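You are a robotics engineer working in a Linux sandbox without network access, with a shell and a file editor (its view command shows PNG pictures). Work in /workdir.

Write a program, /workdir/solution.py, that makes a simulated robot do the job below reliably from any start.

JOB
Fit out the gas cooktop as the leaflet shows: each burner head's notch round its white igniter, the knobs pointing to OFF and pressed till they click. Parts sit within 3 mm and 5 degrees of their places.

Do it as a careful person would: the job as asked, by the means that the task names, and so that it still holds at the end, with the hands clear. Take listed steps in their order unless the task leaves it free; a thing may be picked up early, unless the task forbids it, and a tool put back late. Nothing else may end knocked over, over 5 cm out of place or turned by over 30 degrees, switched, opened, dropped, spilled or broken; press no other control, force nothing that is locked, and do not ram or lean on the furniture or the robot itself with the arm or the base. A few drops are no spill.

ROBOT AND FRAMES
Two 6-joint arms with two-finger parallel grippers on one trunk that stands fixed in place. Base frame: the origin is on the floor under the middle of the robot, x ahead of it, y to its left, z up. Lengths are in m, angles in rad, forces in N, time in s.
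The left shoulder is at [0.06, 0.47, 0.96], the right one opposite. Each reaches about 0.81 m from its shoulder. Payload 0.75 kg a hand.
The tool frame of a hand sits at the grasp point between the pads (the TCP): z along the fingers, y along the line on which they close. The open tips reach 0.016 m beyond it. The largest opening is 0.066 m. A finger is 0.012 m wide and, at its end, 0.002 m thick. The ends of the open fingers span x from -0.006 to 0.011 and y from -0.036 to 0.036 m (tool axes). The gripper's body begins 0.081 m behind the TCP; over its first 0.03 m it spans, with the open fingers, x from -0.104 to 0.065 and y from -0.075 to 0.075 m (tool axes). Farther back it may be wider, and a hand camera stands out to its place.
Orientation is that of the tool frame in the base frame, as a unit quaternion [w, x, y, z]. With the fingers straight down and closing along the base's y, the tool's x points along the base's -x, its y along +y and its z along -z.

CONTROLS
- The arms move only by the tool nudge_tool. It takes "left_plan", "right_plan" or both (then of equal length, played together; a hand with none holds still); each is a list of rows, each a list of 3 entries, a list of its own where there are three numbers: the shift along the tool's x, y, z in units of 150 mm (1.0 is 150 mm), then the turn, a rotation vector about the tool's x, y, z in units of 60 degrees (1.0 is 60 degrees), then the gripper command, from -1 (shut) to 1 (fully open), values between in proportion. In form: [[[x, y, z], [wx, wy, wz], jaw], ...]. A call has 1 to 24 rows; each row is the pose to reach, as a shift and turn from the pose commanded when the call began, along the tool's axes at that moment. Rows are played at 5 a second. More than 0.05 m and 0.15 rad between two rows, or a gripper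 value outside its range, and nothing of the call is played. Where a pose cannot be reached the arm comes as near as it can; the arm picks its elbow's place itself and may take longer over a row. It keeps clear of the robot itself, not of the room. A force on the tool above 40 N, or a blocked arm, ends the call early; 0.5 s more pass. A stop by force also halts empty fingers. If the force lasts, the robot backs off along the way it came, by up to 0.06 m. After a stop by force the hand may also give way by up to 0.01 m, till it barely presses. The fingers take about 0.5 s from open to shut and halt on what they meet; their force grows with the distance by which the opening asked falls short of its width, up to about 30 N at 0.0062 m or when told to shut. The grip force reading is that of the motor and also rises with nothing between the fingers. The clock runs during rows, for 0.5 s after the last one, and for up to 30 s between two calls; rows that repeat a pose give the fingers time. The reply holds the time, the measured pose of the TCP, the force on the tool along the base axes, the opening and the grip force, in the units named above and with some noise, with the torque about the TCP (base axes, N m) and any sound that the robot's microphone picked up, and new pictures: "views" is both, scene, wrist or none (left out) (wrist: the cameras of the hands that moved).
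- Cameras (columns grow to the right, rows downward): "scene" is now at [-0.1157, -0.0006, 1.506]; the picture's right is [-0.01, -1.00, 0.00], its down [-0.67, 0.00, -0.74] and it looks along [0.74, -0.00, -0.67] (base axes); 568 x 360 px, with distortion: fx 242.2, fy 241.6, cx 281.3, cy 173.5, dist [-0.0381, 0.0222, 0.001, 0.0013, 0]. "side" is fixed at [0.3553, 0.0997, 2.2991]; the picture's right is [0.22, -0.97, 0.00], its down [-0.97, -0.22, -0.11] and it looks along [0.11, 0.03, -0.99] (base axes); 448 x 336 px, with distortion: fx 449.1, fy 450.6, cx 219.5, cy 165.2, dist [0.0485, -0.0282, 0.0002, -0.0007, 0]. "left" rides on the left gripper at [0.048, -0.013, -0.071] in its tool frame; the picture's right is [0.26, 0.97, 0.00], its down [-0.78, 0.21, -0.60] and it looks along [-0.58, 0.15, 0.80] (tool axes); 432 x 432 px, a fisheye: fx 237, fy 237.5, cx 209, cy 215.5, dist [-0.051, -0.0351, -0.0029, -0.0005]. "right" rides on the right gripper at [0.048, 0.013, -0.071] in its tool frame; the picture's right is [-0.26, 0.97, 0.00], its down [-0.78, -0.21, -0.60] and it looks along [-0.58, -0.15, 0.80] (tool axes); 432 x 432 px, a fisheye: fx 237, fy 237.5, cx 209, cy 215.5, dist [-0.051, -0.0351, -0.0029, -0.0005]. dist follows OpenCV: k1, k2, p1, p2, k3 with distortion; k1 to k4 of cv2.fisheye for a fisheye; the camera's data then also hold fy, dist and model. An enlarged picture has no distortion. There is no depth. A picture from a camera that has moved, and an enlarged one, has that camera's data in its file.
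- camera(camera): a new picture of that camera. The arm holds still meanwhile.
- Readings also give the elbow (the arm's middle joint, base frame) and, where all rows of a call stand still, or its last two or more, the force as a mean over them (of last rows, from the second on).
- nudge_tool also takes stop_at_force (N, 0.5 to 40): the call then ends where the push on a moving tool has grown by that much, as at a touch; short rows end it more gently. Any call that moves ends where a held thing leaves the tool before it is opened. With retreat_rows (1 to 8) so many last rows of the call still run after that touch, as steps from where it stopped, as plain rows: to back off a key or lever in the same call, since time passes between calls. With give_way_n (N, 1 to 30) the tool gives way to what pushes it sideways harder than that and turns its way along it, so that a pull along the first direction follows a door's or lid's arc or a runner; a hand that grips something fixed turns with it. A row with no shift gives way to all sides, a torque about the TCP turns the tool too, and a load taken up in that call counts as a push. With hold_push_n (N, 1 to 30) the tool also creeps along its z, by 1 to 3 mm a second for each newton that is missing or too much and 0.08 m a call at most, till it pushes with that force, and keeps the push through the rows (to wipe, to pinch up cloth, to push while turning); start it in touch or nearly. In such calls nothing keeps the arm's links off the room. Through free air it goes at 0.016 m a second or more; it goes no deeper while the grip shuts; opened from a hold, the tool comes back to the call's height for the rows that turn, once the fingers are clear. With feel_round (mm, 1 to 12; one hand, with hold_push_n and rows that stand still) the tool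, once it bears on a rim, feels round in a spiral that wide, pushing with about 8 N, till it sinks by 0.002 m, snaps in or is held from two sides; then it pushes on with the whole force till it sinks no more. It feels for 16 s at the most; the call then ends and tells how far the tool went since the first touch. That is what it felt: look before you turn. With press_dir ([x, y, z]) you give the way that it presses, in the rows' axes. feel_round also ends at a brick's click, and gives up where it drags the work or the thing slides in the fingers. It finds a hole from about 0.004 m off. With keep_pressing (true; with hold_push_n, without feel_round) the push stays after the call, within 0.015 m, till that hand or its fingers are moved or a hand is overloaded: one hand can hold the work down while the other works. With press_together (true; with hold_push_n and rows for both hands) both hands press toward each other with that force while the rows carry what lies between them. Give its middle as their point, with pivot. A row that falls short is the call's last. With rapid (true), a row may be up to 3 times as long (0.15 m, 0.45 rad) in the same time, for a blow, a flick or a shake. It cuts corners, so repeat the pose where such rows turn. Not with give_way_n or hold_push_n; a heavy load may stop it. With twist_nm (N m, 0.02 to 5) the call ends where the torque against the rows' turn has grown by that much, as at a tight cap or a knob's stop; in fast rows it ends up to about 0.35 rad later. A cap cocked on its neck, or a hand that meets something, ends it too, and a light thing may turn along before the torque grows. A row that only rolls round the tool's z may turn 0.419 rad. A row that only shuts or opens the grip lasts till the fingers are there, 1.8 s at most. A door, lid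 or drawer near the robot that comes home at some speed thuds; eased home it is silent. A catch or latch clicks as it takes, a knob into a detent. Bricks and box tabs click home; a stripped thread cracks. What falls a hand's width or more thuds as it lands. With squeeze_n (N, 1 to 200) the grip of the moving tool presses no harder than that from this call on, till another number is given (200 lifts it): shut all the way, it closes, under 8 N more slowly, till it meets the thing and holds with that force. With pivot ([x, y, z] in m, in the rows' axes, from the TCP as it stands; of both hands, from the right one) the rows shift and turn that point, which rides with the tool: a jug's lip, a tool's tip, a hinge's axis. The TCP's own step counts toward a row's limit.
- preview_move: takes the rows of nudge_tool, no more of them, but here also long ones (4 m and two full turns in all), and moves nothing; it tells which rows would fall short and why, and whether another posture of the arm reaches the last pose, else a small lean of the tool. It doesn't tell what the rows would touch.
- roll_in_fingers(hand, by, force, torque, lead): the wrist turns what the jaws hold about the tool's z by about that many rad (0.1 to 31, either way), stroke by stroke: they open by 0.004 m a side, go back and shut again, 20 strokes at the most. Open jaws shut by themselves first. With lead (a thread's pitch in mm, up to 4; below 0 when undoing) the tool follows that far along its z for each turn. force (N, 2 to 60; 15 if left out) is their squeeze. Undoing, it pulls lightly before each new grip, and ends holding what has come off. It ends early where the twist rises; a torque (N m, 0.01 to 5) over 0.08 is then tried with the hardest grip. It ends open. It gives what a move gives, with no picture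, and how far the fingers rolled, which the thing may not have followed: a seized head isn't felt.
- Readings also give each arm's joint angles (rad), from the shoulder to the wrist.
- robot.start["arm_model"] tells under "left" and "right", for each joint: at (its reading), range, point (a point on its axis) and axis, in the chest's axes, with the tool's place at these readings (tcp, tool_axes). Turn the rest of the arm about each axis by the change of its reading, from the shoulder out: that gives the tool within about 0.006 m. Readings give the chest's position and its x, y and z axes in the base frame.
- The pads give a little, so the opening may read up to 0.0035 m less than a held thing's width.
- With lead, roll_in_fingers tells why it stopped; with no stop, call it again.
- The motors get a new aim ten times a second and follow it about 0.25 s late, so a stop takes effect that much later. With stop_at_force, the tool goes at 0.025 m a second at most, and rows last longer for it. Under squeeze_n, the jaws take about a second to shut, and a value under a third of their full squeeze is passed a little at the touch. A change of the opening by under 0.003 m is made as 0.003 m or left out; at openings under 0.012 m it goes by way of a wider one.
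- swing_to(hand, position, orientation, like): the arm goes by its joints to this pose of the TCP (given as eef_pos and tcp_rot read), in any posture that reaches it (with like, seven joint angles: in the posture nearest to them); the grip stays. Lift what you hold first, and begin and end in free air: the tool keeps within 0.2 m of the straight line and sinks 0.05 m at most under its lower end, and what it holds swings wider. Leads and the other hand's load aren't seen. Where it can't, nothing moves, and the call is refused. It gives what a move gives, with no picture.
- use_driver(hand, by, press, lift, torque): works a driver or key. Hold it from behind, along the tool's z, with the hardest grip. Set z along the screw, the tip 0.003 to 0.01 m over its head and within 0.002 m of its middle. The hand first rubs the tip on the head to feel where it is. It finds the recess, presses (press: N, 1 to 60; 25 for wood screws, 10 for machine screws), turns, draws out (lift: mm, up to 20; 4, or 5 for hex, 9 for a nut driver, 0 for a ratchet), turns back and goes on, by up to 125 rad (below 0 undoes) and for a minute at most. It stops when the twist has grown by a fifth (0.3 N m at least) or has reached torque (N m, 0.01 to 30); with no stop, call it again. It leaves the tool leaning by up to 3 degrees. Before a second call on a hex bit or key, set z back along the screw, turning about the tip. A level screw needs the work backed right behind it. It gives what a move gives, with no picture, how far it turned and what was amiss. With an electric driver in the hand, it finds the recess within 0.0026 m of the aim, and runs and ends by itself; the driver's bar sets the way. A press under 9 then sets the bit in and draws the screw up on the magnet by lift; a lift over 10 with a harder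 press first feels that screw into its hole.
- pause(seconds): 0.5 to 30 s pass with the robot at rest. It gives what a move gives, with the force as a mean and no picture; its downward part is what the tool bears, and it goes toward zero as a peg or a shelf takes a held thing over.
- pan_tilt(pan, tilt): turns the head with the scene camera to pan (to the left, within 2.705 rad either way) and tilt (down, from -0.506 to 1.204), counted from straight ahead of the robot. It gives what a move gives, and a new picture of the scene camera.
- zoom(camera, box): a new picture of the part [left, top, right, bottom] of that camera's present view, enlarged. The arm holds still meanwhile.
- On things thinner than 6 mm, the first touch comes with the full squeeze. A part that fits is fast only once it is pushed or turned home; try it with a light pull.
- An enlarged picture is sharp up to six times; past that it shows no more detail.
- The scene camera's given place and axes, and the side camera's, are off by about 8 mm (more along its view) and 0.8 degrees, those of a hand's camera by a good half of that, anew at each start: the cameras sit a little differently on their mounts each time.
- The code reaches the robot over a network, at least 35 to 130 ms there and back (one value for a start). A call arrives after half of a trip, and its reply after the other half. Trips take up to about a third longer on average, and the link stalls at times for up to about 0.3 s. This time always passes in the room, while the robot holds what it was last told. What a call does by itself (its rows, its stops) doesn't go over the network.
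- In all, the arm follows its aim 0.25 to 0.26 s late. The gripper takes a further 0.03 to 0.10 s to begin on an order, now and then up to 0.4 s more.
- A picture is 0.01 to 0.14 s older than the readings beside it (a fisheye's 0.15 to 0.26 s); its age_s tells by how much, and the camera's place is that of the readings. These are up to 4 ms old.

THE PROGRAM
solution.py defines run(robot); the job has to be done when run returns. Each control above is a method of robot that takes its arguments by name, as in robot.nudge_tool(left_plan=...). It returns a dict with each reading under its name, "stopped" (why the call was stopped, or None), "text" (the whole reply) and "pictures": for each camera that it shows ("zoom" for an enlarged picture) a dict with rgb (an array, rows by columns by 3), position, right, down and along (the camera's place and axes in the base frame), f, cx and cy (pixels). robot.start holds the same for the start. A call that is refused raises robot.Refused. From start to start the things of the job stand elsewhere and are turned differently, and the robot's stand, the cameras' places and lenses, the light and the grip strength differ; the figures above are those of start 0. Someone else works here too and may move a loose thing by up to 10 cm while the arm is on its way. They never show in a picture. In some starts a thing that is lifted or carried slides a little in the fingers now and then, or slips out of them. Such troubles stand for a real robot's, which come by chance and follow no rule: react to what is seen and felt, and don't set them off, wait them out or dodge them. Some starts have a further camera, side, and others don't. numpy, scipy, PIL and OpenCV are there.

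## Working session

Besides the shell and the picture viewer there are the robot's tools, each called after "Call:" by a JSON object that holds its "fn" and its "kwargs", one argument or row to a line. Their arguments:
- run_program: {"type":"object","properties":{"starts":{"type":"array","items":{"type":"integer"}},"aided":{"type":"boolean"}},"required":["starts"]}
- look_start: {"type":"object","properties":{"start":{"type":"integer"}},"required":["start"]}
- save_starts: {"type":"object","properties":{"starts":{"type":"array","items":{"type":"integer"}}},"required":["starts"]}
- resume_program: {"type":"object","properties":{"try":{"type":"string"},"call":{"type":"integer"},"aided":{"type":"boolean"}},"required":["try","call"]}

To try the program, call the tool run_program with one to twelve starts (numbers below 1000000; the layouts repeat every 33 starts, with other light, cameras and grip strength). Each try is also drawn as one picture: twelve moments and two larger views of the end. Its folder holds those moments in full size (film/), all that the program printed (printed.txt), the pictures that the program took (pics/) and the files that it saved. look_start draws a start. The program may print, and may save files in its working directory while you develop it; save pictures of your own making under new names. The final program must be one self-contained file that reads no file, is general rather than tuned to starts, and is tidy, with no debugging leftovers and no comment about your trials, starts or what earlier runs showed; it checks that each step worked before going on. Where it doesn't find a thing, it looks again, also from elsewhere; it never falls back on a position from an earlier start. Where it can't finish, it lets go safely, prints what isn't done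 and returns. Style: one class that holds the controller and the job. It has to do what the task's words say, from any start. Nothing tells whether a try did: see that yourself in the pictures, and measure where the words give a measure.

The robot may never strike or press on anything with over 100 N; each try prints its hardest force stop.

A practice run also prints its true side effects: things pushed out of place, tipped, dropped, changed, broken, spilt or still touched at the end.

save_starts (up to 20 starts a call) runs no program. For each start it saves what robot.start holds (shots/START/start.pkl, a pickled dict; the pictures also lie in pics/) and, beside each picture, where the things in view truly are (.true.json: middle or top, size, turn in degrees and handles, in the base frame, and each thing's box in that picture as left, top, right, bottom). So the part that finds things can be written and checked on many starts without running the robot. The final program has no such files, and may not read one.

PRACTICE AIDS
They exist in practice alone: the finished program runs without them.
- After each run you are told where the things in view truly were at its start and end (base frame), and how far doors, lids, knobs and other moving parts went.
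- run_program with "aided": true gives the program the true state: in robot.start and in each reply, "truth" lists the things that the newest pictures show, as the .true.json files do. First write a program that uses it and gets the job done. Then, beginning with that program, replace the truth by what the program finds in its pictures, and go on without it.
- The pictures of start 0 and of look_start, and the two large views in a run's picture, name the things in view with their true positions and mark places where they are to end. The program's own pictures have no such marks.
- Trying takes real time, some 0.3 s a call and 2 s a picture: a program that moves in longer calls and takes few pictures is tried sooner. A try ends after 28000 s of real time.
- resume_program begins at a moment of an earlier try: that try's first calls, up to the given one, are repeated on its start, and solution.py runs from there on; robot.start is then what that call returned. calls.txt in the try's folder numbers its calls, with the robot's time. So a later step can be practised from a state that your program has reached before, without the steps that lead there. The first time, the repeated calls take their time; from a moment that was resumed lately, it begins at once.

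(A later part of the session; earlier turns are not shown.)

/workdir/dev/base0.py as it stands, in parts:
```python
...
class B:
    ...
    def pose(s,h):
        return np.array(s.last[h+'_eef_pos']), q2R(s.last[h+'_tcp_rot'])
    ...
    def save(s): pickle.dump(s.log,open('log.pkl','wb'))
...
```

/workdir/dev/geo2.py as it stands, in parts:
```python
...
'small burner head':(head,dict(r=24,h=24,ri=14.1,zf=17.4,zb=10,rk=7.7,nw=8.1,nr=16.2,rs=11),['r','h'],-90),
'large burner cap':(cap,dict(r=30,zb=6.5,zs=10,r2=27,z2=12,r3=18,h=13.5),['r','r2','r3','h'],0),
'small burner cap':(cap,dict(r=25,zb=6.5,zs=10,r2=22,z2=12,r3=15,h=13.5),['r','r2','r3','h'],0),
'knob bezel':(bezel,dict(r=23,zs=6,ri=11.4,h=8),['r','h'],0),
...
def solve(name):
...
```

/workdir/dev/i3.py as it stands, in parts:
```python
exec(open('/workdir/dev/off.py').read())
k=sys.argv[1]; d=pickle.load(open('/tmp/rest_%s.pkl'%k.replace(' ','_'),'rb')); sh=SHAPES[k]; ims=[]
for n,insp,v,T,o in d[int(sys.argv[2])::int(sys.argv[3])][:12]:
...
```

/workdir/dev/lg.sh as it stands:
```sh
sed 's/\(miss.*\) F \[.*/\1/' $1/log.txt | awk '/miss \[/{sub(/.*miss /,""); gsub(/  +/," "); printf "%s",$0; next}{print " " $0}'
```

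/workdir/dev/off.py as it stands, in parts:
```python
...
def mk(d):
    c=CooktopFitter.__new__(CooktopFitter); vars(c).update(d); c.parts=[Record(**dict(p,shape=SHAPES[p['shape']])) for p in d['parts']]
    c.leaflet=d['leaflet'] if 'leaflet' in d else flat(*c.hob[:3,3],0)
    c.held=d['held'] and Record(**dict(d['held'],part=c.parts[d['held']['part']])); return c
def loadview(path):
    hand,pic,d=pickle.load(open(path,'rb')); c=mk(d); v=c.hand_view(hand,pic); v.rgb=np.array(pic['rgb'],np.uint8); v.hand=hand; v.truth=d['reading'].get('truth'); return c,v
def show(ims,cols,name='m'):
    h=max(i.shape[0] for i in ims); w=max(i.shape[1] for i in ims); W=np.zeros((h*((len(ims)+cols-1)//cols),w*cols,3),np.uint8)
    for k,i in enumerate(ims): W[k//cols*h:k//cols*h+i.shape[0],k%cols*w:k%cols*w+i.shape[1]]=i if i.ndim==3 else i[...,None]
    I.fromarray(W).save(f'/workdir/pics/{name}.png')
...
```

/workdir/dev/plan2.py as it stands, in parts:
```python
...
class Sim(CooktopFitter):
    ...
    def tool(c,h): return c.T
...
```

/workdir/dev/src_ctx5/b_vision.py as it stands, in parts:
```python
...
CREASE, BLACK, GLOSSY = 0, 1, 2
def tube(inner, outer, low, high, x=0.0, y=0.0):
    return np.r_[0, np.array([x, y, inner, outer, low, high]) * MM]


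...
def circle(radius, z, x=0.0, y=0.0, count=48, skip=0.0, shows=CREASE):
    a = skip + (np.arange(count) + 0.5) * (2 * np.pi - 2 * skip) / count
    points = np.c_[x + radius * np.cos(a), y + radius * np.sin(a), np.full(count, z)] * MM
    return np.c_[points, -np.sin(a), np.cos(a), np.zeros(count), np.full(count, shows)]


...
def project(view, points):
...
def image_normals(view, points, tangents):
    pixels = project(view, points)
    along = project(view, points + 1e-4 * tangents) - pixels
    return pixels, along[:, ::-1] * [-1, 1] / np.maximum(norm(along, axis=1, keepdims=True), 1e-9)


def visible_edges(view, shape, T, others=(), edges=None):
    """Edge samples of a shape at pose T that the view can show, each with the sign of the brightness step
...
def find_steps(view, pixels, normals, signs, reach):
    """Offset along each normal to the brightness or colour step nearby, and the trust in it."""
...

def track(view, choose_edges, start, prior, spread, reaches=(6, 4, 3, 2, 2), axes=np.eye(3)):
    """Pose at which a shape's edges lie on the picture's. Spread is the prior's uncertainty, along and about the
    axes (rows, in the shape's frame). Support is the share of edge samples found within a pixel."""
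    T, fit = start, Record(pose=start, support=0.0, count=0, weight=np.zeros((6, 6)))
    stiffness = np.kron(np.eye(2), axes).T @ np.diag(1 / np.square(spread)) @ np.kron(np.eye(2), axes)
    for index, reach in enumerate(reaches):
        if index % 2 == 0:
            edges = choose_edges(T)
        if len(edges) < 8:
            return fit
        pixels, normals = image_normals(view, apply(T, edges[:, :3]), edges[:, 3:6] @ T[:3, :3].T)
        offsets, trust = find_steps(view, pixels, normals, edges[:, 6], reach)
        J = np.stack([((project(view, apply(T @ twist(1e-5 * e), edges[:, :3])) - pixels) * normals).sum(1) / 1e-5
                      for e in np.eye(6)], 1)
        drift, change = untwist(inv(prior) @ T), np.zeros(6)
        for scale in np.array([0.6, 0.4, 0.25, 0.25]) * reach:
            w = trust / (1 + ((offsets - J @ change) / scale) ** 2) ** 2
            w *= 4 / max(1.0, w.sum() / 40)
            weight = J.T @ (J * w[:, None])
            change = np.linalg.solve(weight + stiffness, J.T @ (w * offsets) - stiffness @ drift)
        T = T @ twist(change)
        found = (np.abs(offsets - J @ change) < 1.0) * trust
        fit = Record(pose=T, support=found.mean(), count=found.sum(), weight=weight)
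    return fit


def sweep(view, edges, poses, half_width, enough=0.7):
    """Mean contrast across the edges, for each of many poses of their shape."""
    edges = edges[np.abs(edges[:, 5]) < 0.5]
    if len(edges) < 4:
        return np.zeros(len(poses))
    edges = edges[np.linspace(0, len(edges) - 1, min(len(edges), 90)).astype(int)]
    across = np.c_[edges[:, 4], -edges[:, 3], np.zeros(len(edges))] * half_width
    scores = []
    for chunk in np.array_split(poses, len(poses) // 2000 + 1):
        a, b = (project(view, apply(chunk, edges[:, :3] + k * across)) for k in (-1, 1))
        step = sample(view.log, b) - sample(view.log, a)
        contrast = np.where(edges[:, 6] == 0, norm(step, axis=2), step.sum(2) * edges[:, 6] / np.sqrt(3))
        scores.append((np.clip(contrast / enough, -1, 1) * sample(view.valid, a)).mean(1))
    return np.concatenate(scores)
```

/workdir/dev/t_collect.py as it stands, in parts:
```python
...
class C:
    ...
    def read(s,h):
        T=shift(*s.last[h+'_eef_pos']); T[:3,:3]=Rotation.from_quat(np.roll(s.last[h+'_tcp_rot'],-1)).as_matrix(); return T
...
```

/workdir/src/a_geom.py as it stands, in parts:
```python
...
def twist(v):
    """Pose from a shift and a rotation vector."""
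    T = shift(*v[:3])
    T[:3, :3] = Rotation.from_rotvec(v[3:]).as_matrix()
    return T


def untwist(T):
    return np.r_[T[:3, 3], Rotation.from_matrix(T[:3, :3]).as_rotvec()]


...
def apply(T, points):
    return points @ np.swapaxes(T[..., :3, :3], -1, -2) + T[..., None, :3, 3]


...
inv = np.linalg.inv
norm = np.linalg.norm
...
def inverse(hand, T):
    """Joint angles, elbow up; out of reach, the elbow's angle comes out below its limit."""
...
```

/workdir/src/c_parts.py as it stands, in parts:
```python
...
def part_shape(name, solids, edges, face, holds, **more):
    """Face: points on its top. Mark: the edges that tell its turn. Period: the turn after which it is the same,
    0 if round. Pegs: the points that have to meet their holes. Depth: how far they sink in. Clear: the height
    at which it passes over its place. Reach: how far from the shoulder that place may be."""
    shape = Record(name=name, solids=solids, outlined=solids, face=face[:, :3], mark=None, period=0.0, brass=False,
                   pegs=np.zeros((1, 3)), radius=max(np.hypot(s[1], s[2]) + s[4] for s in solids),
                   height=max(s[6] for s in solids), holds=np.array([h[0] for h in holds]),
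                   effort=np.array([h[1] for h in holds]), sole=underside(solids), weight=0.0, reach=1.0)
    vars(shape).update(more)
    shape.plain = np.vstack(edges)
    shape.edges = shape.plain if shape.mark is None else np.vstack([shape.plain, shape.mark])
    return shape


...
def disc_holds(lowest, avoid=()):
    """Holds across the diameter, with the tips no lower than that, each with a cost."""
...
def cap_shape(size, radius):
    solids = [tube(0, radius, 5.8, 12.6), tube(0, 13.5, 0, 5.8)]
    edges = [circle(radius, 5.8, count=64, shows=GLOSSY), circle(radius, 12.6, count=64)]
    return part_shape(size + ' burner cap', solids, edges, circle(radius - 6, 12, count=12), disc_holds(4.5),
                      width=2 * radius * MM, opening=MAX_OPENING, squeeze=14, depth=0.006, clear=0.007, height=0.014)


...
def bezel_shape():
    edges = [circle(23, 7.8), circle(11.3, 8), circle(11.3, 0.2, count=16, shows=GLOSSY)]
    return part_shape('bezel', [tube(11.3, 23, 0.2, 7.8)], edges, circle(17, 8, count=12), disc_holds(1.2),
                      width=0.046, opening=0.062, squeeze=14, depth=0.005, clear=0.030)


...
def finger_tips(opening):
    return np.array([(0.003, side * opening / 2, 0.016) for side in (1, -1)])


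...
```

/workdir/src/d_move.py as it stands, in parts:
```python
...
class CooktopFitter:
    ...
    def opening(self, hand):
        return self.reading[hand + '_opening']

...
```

View /workdir/pics/m1.png

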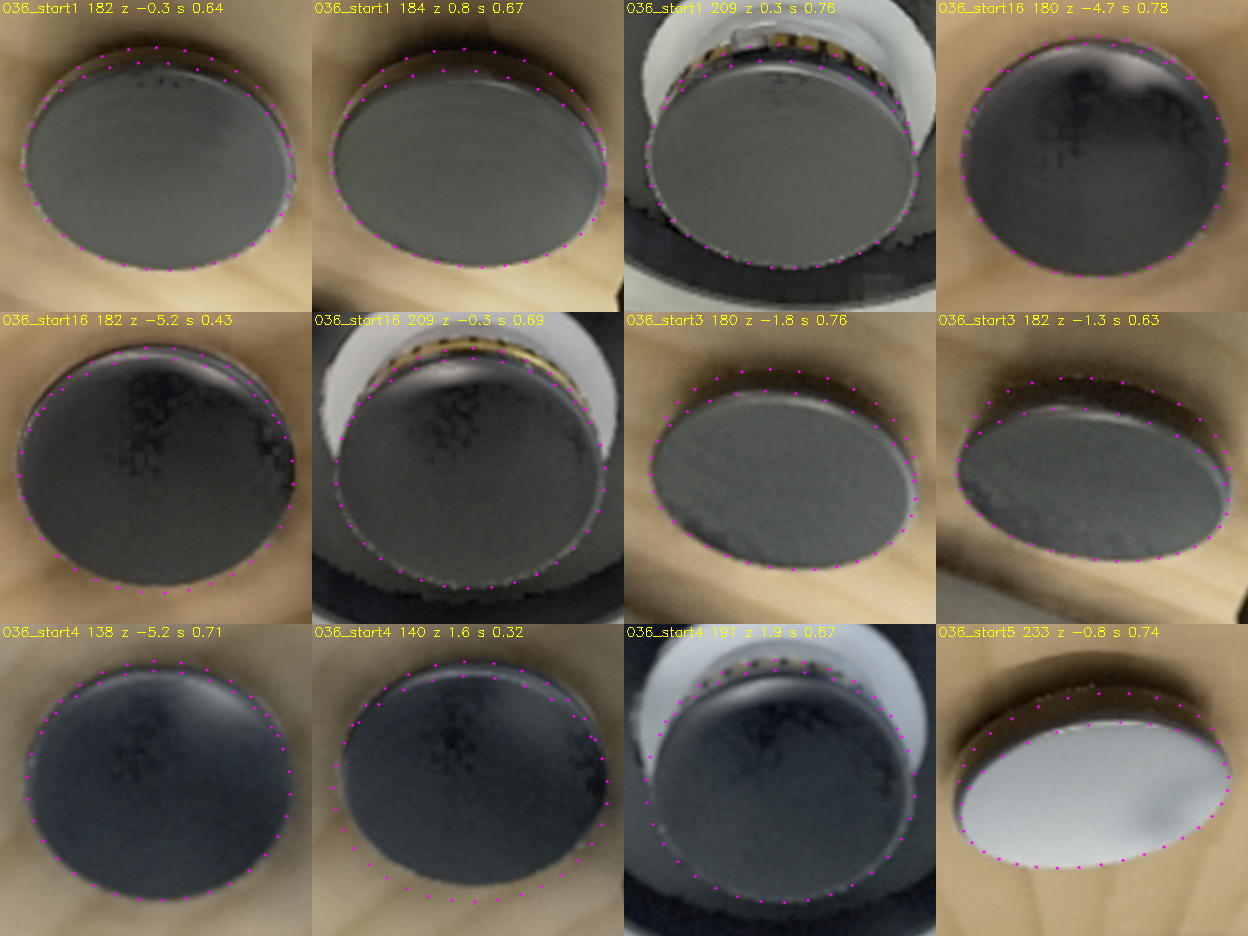

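View /workdir/pics/m.png

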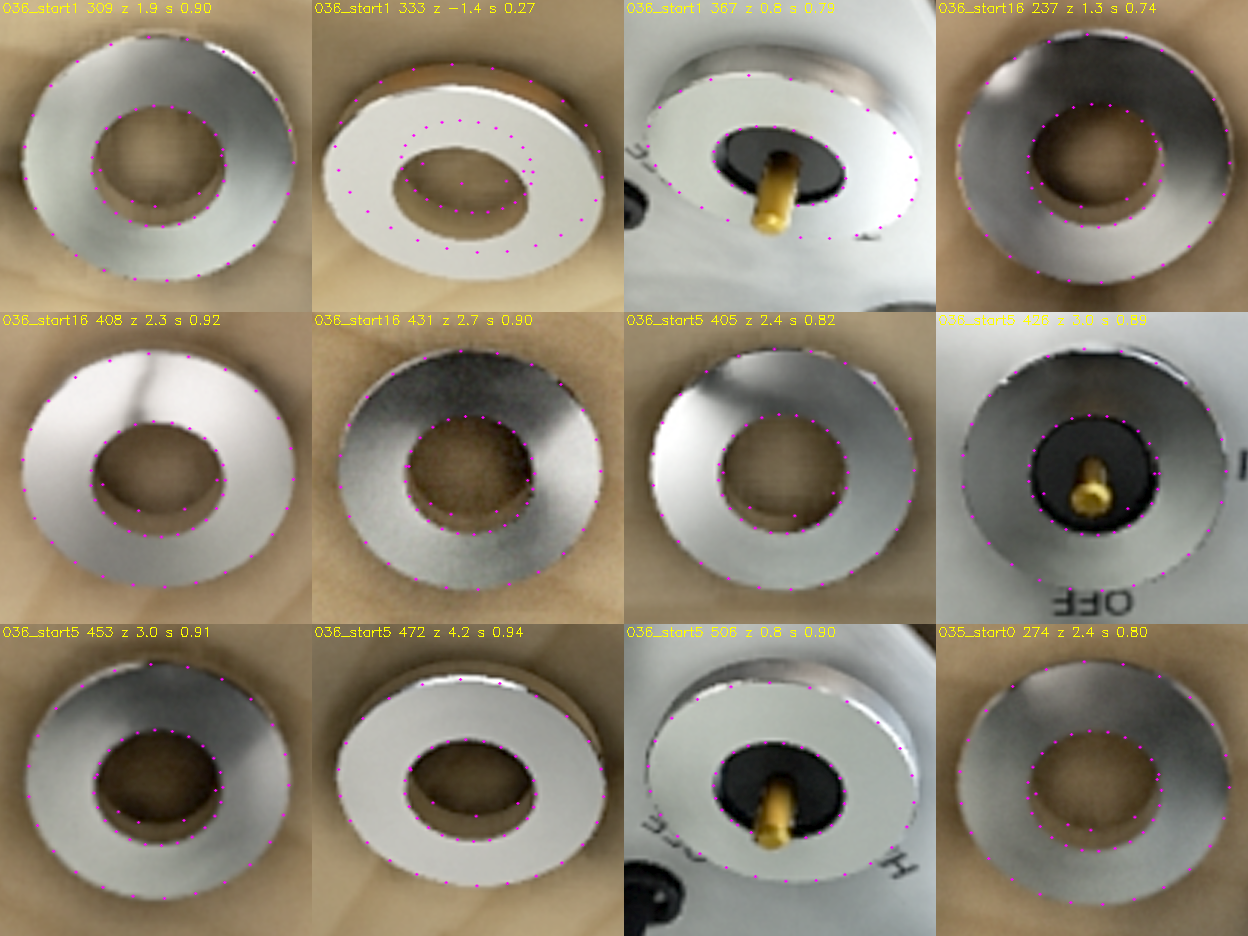

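```bash
cd /workdir; cp -r src dev/src_ctx7; python3 - <<'E'
import re
p='src/b_vision.py'; s=open(p).read()
old=s[s.index('def track('):s.index('def sweep(')]
new='''def track(view, choose_edges, start, prior, spread, reaches=(6, 4, 3, 2, 2), axes=np.eye(3), blur=1e-5):
    """Pose at which a shape's edges lie on the picture's. Spread is the prior's uncertainty, along and about the
    axes (rows, in the shape's frame); blur is the share by which rounded rims may seem wider or narrower.
    Support is the share of edge samples found within a pixel."""
    T, swell, fit = start, 0.0, Record(pose=start, support=0.0, count=0, weight=np.zeros((6, 6)))
    stiffness = np.diag(1 / np.square([*spread, blur]))
    stiffness[:6, :6] = np.kron(np.eye(2), axes).T @ stiffness[:6, :6] @ np.kron(np.eye(2), axes)
    steps = np.array([twist(1e-5 * e) for e in np.eye(6)] + [np.diag([1 + 1e-5, 1 + 1e-5, 1, 1])])
    for index, reach in enumerate(reaches):
        if index % 2 == 0:
            edges = choose_edges(T)
        if len(edges) < 8:
            return fit
        points = edges[:, :3] * [1 + swell, 1 + swell, 1]
        pixels, normals = image_normals(view, apply(T, points), edges[:, 3:6] @ T[:3, :3].T)
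        offsets, trust = find_steps(view, pixels, normals, edges[:, 6], reach)
        J = ((project(view, apply(T @ steps, points)) - pixels) * normals).sum(2).T / 1e-5
        drift, change = np.r_[untwist(inv(prior) @ T), swell], np.zeros(7)
        for scale in np.array([0.6, 0.4, 0.25, 0.25]) * reach:
            w = trust / (1 + ((offsets - J @ change) / scale) ** 2) ** 2
            w *= 4 / max(1.0, w.sum() / 40)
            weight = J.T @ (J * w[:, None])
            change = np.linalg.solve(weight + stiffness, J.T @ (w * offsets) - stiffness @ drift)
        T, swell = T @ twist(change[:6]), swell + change[6]
        found = (np.abs(offsets - J @ change) < 1.0) * trust
        fit = Record(pose=T, support=found.mean(), count=found.sum(), weight=weight[:6, :6])
    return fit


'''
open(p,'w').write(s.replace(old,new))
E
python3 - <<'E'
import json,glob
for f in sorted(glob.glob('/workdir/shots/*/pics/*scene.true.json'))[:1]:
    for t in json.load(open(f)): print(t['name'],t['size'])
E
grep -h "held" runs/036_start*/log.txt | awk '{print $NF}' | sort | uniq -c | sort -k2 -n | awk '{printf "%s:%s ",$2,$1}'
cat > dev/i4.py <<'E'
exec(open('/workdir/dev/off.py').read())
from scipy.optimize import minimize
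def prep(k):
    d=pickle.load(open('/tmp/rest_%s.pkl'%k.replace(' ','_'),'rb')); return d
def evaluate(d,sh,blur=1e-5,zs=.01):
    out=[]
    for n,insp,v,T,o in d:
        f=track(v,lambda T:visible_edges(v,sh,T,o),T,T,[.01,.01,zs,.002,.002,.1],(6,4,3,2,2,2),blur=blur)
        ray=T[:3,3]-v.pose[:3,3]; out.append(((f.pose[2,3]-T[2,3])*1e3,f.support,insp,np.degrees(np.arccos(-ray[2]/norm(ray)))))
    return np.array(out)
def rep(tag,o):
    o=o[o[:,1]>0.4]; st=o[:,3]<28
    print(tag,'n',len(o),'sup %.3f'%o[:,1].mean(),'z steep %.1f+-%.1f oblique %.1f+-%.1f insp %.1f+-%.1f'%(o[st,0].mean(),o[st,0].std(),o[~st,0].mean(),o[~st,0].std(),o[o[:,2]>0,0].mean(),o[o[:,2]>0,0].std()))
if sys.argv[1]=='bezel':
    d=prep('bezel')
    for ro,ri,zt,bot in [(23,11.3,7.8,0),(23.4,11.5,7.8,0),(23.4,11.5,7.8,1),(23.5,11.6,8,1),(23.4,11.7,8,1),(23.4,11.3,8,1),(23.2,11.5,8.5,1),(23.5,11.5,7.4,1)]:
        edges=[circle(ro,zt),circle(ri,zt),circle(ri,0.2,count=16,shows=GLOSSY)]+[circle(ro,0.2,count=24,shows=GLOSSY)]*bot
        sh=part_shape('bezel',[tube(ri,ro,0.2,zt)],edges,circle(17,8,count=12),disc_holds(1.2)[:2])
        rep((ro,ri,zt,bot),evaluate(d,sh))
else:
    ds={30:prep('large burner cap'),25:prep('small burner cap')}
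    for dr,zt,zb,drb,mode in [(0,12.6,5.8,0,CREASE),(0,12.6,5.8,0,GLOSSY),(-.4,12.6,5.8,0,GLOSSY),(-.4,12.6,5.8,-.4,GLOSSY),(-.4,12,6.3,-.4,GLOSSY),(-.3,12,5.8,-.3,GLOSSY),(-.4,12.6,5.8,-.4,CREASE),(-.6,13.2,5.8,-.3,GLOSSY)]:
        o=[]
        for r,d in ds.items():
            sh=part_shape('cap',[tube(0,r+dr,9,zt),tube(0,r+drb,zb,9),tube(0,13.5,0,zb)],[circle(r+drb,zb,count=64,shows=GLOSSY),circle(r+dr,zt,count=64,shows=mode)],circle(17,8,count=12),disc_holds(1.2)[:2])
            o.append(evaluate(d,sh))
        rep((dr,zt,zb,drb,mode),np.vstack(o))
E
timeout 250 python3 dev/i4.py bezel; timeout 250 python3 dev/i4.py cap
```

```text
one:3 0.0014:3 0.0015:3 0.0017:6 0.002:5 0.0022:4 0.0023:7 0.0024:6 0.0026:3 0.0027:6 0.0066:8 0.0068:22 0.0342:7 0.0345:3 0.0346:10 0.0349:3 0.035:1 0.0457:5 0.0459:5 0.046:5 0.0471:5 0.0472:8 0.0486:1 0.0488:3 0.049:21 0.0492:12 0.0493:11 0.0494:3 0.0496:5 0.0587:7 0.0589:3 0.0593:10 0.0594:13 0.0595:6 (23, 11.3, 7.8, 0) n 29 sup 0.872 z steep 2.3+-0.7 oblique 2.2+-1.9 insp 1.9+-0.8
(23.4, 11.5, 7.8, 0) n 29 sup 0.875 z steep 0.3+-0.6 oblique 0.8+-1.9 insp 0.1+-0.6
(23.4, 11.5, 7.8, 1) n 29 sup 0.842 z steep 0.3+-0.7 oblique 0.8+-1.9 insp 0.1+-0.5
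(23.5, 11.6, 8, 1) n 29 sup 0.844 z steep -0.6+-0.7 oblique 0.1+-2.0 insp -0.8+-0.5
(23.4, 11.7, 8, 1) n 29 sup 0.819 z steep -0.7+-1.0 oblique 0.1+-2.1 insp -0.8+-0.6
(23.4, 11.3, 8, 1) n 29 sup 0.832 z steep 1.0+-0.6 oblique 1.3+-1.8 insp 0.8+-0.5
(23.2, 11.5, 8.5, 1) n 29 sup 0.841 z steep 0.1+-0.8 oblique 0.5+-1.9 insp -0.1+-0.6
(23.5, 11.5, 7.4, 1) n 28 sup 0.832 z steep 0.5+-0.6 oblique 0.4+-1.4 insp 0.3+-0.5
(0, 12.6, 5.8, 0, 0) n 34 sup 0.750 z steep -1.7+-2.6 oblique -0.9+-1.8 insp 0.6+-1.1
(0, 12.6, 5.8, 0, 2) n 34 sup 0.778 z steep -2.5+-3.2 oblique -1.0+-1.7 insp 0.4+-1.0
(-0.4, 12.6, 5.8, 0, 2) n 34 sup 0.771 z steep -1.6+-3.2 oblique -0.3+-2.1 insp 1.5+-1.1
(-0.4, 12.6, 5.8, -0.4, 2) n 34 sup 0.772 z steep -1.2+-3.1 oblique -0.3+-2.2 insp 1.7+-1.1
(-0.4, 12, 6.3, -0.4, 2) n 34 sup 0.778 z steep -0.4+-3.0 oblique 0.4+-2.2 insp 2.7+-1.1
(-0.3, 12, 5.8, -0.3, 2) n 34 sup 0.777 z steep -0.9+-3.1 oblique 0.2+-2.2 insp 2.2+-1.1
(-0.4, 12.6, 5.8, -0.4, 0) n 34 sup 0.735 z steep -0.6+-3.0 oblique 0.1+-1.7 insp 2.0+-1.2
(-0.6, 13.2, 5.8, -0.3, 2) n 34 sup 0.767 z steep -1.5+-3.1 oblique -0.7+-2.1 insp 1.2+-1.3Traceback (most recent call last):
  File "<stdin>", line 3, in <module>
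TypeError: string indices must be integers, not 'str'
```

```bash
cd /workdir; python3 - <<'E'
import re
p='src/c_parts.py'; s=open(p).read()
s=s.replace("""    edges = [circle(23, 7.8), circle(11.3, 8), circle(11.3, 0.2, count=16, shows=GLOSSY)]
    return part_shape('bezel', [tube(11.3, 23, 0.2, 7.8)], edges, circle(17, 8, count=12), disc_holds(1.2),
                      width=0.046, opening=0.062, squeeze=14, depth=0.005, clear=0.030)""",
"""    edges = [circle(23.45, 7.6), circle(11.5, 7.6)] + [circle(r, 0.2, count=20, shows=GLOSSY) for r in (11.5, 23.45)]
    return part_shape('bezel', [tube(11.5, 23.45, 0.2, 7.6)], edges, circle(17, 8, count=12), disc_holds(1.2),
                      width=0.047, opening=0.062, squeeze=14, depth=0.005, clear=0.030, blur=0.006)""")
s=s.replace("depth=0.006, clear=0.007, height=0.014)","depth=0.006, clear=0.007, height=0.014,\n                      blur=0.025)")
s=s.replace("weight=0.0, reach=1.0)","weight=0.0, reach=1.0,\n                   blur=0.002)")
open(p,'w').write(s)
E
sed -n '222,240p' runs/036_start4/calls.txt | cut -c1-200; cat > /tmp/a.py <<'E'
exec(open('/workdir/dev/off.py').read())
ims=[]
for n in (199,203,213,223,227,236):
    c,v=loadview(f'runs/036_start4/view_{n}.pkl'); ims.append(v.rgb); print(n,inverse('left',v.tool),v.tool[:3,3], [ (t['name'],t['centre'],t['tilt']) for t in v.truth if 'small' in t['name']])
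show(ims,3)
E
timeout 100 python3 /tmp/a.py
```

```text
222 363.3 s nudge_tool
223 363.5 s camera
224 365.8 s nudge_tool
225 367.0 s nudge_tool
226 368.0 s nudge_tool
227 368.2 s camera
228 369.4 s nudge_tool
229 371.9 s nudge_tool
230 372.0 s camera
231 374.4 s nudge_tool
232 375.4 s nudge_tool
233 375.5 s camera
234 376.8 s nudge_tool
235 379.3 s nudge_tool
236 379.4 s camera
237 381.3 s nudge_tool
238 383.1 s nudge_tool
239 385.0 s nudge_tool
240 386.8 s nudge_tool
199 [-0.33  0.7   1.22  0.04  1.24  0.14] [0.55 0.31 0.85] [('small burner head', [0.551, 0.309, 0.825], 2), ('small burner cap', [0.55, 0.31, 0.838], 2)]
203 [-0.31  0.68  1.26  0.    1.19 -0.09] [0.55 0.31 0.85] [('small burner head', [0.553, 0.309, 0.821], 4), ('small burner cap', [0.551, 0.31, 0.834], 4)]
213 [-0.31  0.67  1.27 -0.    1.19 -0.08] [0.55 0.31 0.85] [('small burner head', [0.552, 0.31, 0.827], 12), ('small burner cap', [0.549, 0.31, 0.84], 12)]
223 [-0.31  0.82  1.01 -0.02  1.46 -0.07] [0.55 0.31 0.84] [('small burner head', [0.55, 0.31, 0.825], 15), ('small burner cap', [0.547, 0.311, 0.838], 15)]
227 [-0.3   1.13  0.29 -0.03  2.05 -0.07] [0.56 0.31 0.89] [('small burner head', [0.55, 0.31, 0.872], 6), ('small burner cap', [0.549, 0.31, 0.885], 6)]
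236 [-0.35  1.16  0.39  0.09  1.98  0.15] [0.56 0.31 0.85] [('small burner head', [0.548, 0.311, 0.832], 2), ('small burner cap', [0.547, 0.31, 0.845], 2)]
```

View /workdir/pics/m.png

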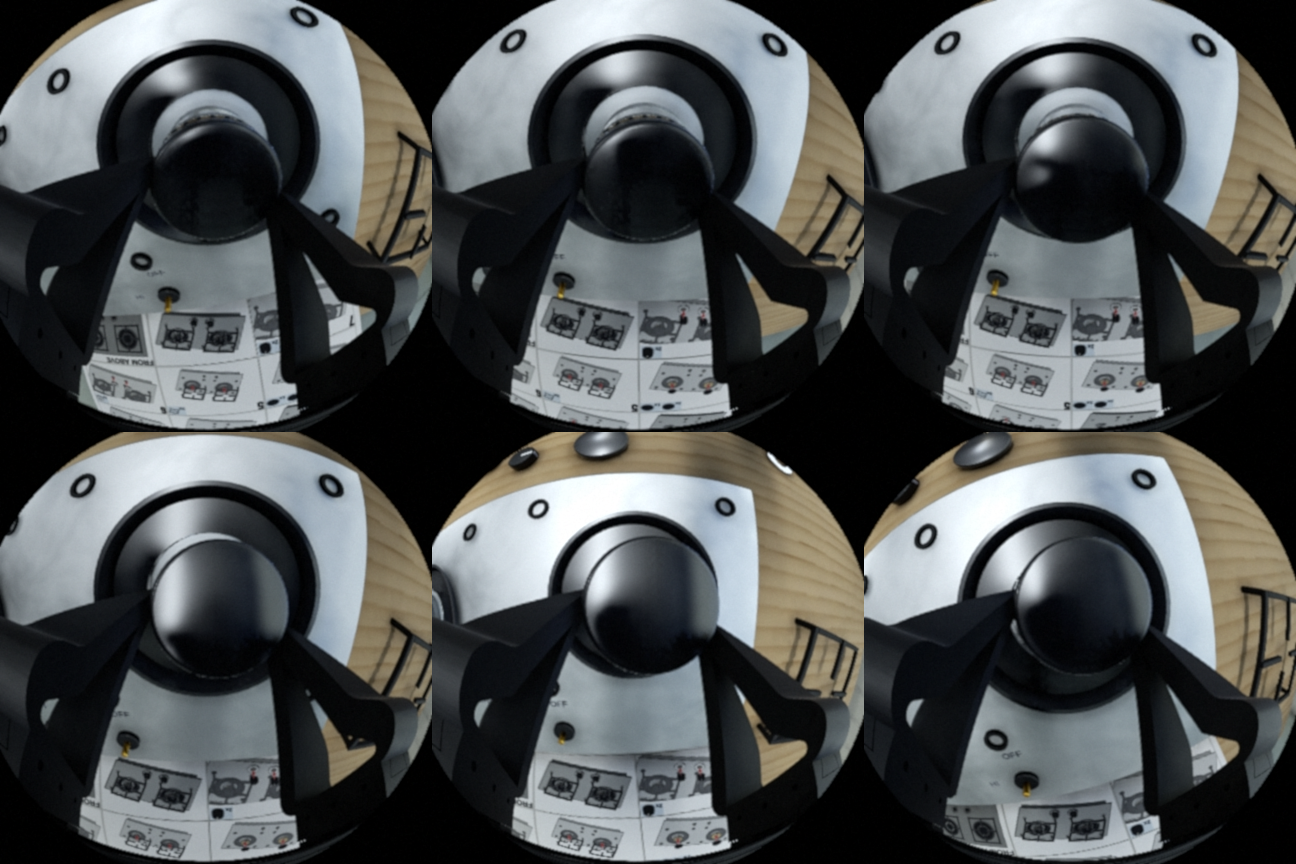

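```bash
cd /workdir; for s in 1 5; do sh dev/lg.sh runs/036_start$s | grep -B7 -A1 -E "INSERT (knob|bezel) False" | cut -c1-190; done | head -64; for s in 5 16; do sh dev/lg.sh runs/036_start$s | grep -B4 "missed the cooktop" | cut -c1-250; done
```

```text
[ 0.5 1.6 -0.4][ 0.4 -0.7 -1. ] 342  held [-1.7 -0.3 1.5 | 0.4 -0.0 -1.1] sup 0.93 80 tilt 0.9 op 0.0459
 342 LIFTED grip vs plan [-0.3 -0.3 0.1 | 0.3 0.1 -1.1]
 345  held [-0.1 -0.0 0.4 | 0.1 0.1 -0.3] sup 0.91 78 tilt 0.4 op 0.0459
 345  hob [-0.2 -0.3 1.6 | -0.0 -0.1 -0.0] sup 0.79 52
[ 0.5 -0.4 0.6] 347  held [-0.1 -0.0 0.2 | 0.0 -0.2 -0.1] sup 0.95 83 tilt 0.1 op 0.0459
 347  hob [-0.1 -0.4 1.6 | -0.0 -0.0 -0.1] sup 0.86 42
[ 1.3 -0.4 1.1][ 0.7 -0.2 1.6] 350  lower [0.7 -0.2 10.6 | -0.2 -0.1 0.2] -> [2.3 -0.3 6.5 | 0.0 -0.8 -0.3] F [-2.0, 2.5, 11.0]
 351 INSERT bezel False [-0.9 -2.4 5.6 | -0.8 0.1 -0.3] TRUE (2.8 1.6 5.0 tilt 8 yaw 0)
 352  relax [-1.5, 0.2, 11.5] -> [6.4, -7.4, -2.3] [0.2 0.1 -0.1 | 0.0 -0.1 -0.0]
[ 0.9 -2. 0.8][-0.1 0.8 -0.4] 479  held [-2.2 -0.3 0.3 | 0.0 -0.5 -0.1] sup 0.89 77 tilt 0.2 op 0.0457
 479 LIFTED grip vs plan [-1.2 -0.3 -0.1 | 0.2 0.0 -0.4]
 482  held [0.3 -0.0 -0.4 | -0.0 -0.1 0.0] sup 0.93 81 tilt 0.4 op 0.0457
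 482  hob [0.7 0.3 0.8 | -0.0 -0.0 0.1] sup 0.90 66
[0.3 0.1 1.2] 484  held [-0.2 -0.0 0.3 | -0.2 0.0 0.3] sup 0.84 73 tilt 0.2 op 0.0457
 484  hob [-0.4 -0.8 0.8 | -0.0 -0.0 -0.3] sup 0.85 50
[ 0.3 -0.6 1.3][-0.2 1.4 -0. ][-1.1 0.8 0.8][-0.3 -1.1 -0.3][ 0.3 -0.9 1.3] 490  lower [0.3 -0.9 10.3 | 0.2 0.1 -0.0] -> [3.3 -2.7 6.9 | -0.3 -0.8 -0.1] F [-2.9, 1.3, 13.3]
 490 INSERT bezel False [-4.2 -0.7 6.9 | -0.5 0.7 -0.1] TRUE (4.4 -0.5 6.0 tilt 2 yaw 0)
 491  relax [-2.9, 1.3, 13.3] -> [4.6, -5.3, -0.3] [0.5 -0.2 0.3 | -0.1 -0.1 -0.1]
--
[ 1.2 -2.2 0.6][-0.9 1.1 0.5][ 1. -0.2 1.2] 517  held [0.1 0.2 -0.2 | -0.0 1.0 0.3] sup 0.87 50 tilt 1.1 op 0.0346
 517 LIFTED grip vs plan [0.1 0.2 0.6 | -0.2 1.0 0.4]
 520  held [0.2 0.1 -0.1 | -0.2 0.3 0.1] sup 0.84 48 tilt 0.2 op 0.0346
 520  hob [0.2 -0.3 0.5 | -0.0 0.1 0.4] sup 0.84 59
[ 0.5 -0.8 1.6] 522  held [0.0 -0.0 0.1 | 0.0 0.1 -0.1] sup 0.76 44 tilt 0.3 op 0.0346
 522  hob [-0.2 -0.7 0.2 | -0.0 0.1 -0.1] sup 0.85 53
[-1.4 -1.6 -0.4][-0.4 0.5 1.3] 525  lower [-0.4 0.5 25.3 | -0.1 -0.1 0.1] -> [3.9 -3.1 10.4 | -0.9 -1.0 0.2] F [1.6, -2.0, 13.3]
 525 INSERT knob False [4.7 -1.7 10.4 | -0.5 -1.2 0.2] TRUE (2.9 -3.3 11.5 tilt 14 yaw 1)
 526  relax [1.6, -2.0, 13.3] -> [6.8, -3.9, -1.2] [-0.4 1.0 0.0 | 0.2 0.1 -0.1]
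 529  held [3.4 -0.2 -1.7 | -0.2 13.2 -0.5] sup 0.73 45 tilt 12.1 op 0.0346
 529  hob [0.2 0.6 0.5 | -0.0 0.1 0.1] sup 0.82 60
[-1. -0.6 1.7] 531  held [0.1 0.0 -0.1 | -0.1 0.8 -0.4] sup 0.82 51 tilt 0.6 op 0.0346
 531  hob [-0.6 -0.9 0.8 | -0.0 0.3 0.1] sup 0.84 54
[0.3 1.1 0.2][-0.7 -0.7 -0.2][-1.2 0.2 -0.1][-0.3 0.1 1.3] 536  lower [-1.6 0.8 25.3 | -0.2 -0.2 0.0] -> [5.3 -5.4 9.7 | -1.4 -1.5 0.0] F [-5.2, 1.7, 14.5]
 536 INSERT knob False [6.7 -3.4 9.7 | -0.8 -1.8 0.0] TRUE (5.8 -5.4 11.5 tilt 23 yaw 1)
 537  relax [-5.2, 1.7, 14.5] -> [-6.9, 2.7, -0.2] [-0.3 0.7 -0.4 | 0.1 0.2 -0.1]
 === MARK 312  t 564.7 cpu 85
 PLAN tow [490.9 116.3 785.3] [-39.4  32.4   0. ]
 315  hob [0.0 -0.9 0.4 | -0.1 -0.0 -0.2] sup 0.88 88
[ 0.3 -2.9 1.3][-0.3 0.6 -2.1] === MARK 318 setback t 577.6 cpu 86
 SETBACK the fingers missed the cooktop
 === MARK 300  t 505.3 cpu 78
 PLAN tow [667.5 126.3 786.2] [-39.2  22.2   0. ]
 303  hob [-0.2 0.1 -0.4 | 0.1 -0.0 -0.1] sup 0.95 91
[ 0.2 -0.5 -0.8] === MARK 305 setback t 533.3 cpu 78
 SETBACK the fingers missed the cooktop
```

```bash
cd /workdir; cat > /tmp/a.py <<'E'
exec(open('/workdir/dev/off.py').read())
for f in ('runs/036_start5/state_318.pkl','runs/036_start16/state_305.pkl'):
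    c=mk(pickle.load(open(f,'rb'))); T=inv(c.hob)@c.tool('left'); print(c.opening('left'),apply(T,finger_tips(c.opening('left')))*1e3,np.degrees(np.arccos(-T[2,2])))
for f in ('runs/036_start7/scene_253.pkl','runs/036_start7/scene_315.pkl','runs/036_start3/scene_195.pkl'):
    v,d=pickle.load(open(f,'rb')); I.fromarray(v.image.astype(np.uint8)).save('pics/s_%s.png'%f[-7:-4]); print(v.image.shape,[(t['name'],t['centre']) for t in d['reading']['truth'] if 'bezel' in t['name']])
E
timeout 100 python3 /tmp/a.py
```

```text
0.0216 [[ -94.5   -35.83    4.6 ]
 [-105.19  -54.6     4.61]] 9.209881244838146
0.0217 [[-109.62   39.51    6.58]
 [ -94.27   54.85    6.55]] 34.884618704819
(579, 1234, 3) [('knob bezel', [0.537, 0.488, 0.744]), ('knob bezel', [0.568, -0.161, 0.744])]
(579, 1234, 3) [('knob bezel', [0.537, 0.488, 0.744]), ('knob bezel', [0.568, -0.161, 0.744])]
(576, 1227, 3) [('knob bezel', [0.454, 0.458, 0.744]), ('knob bezel', [0.346, -0.106, 0.744])]
```

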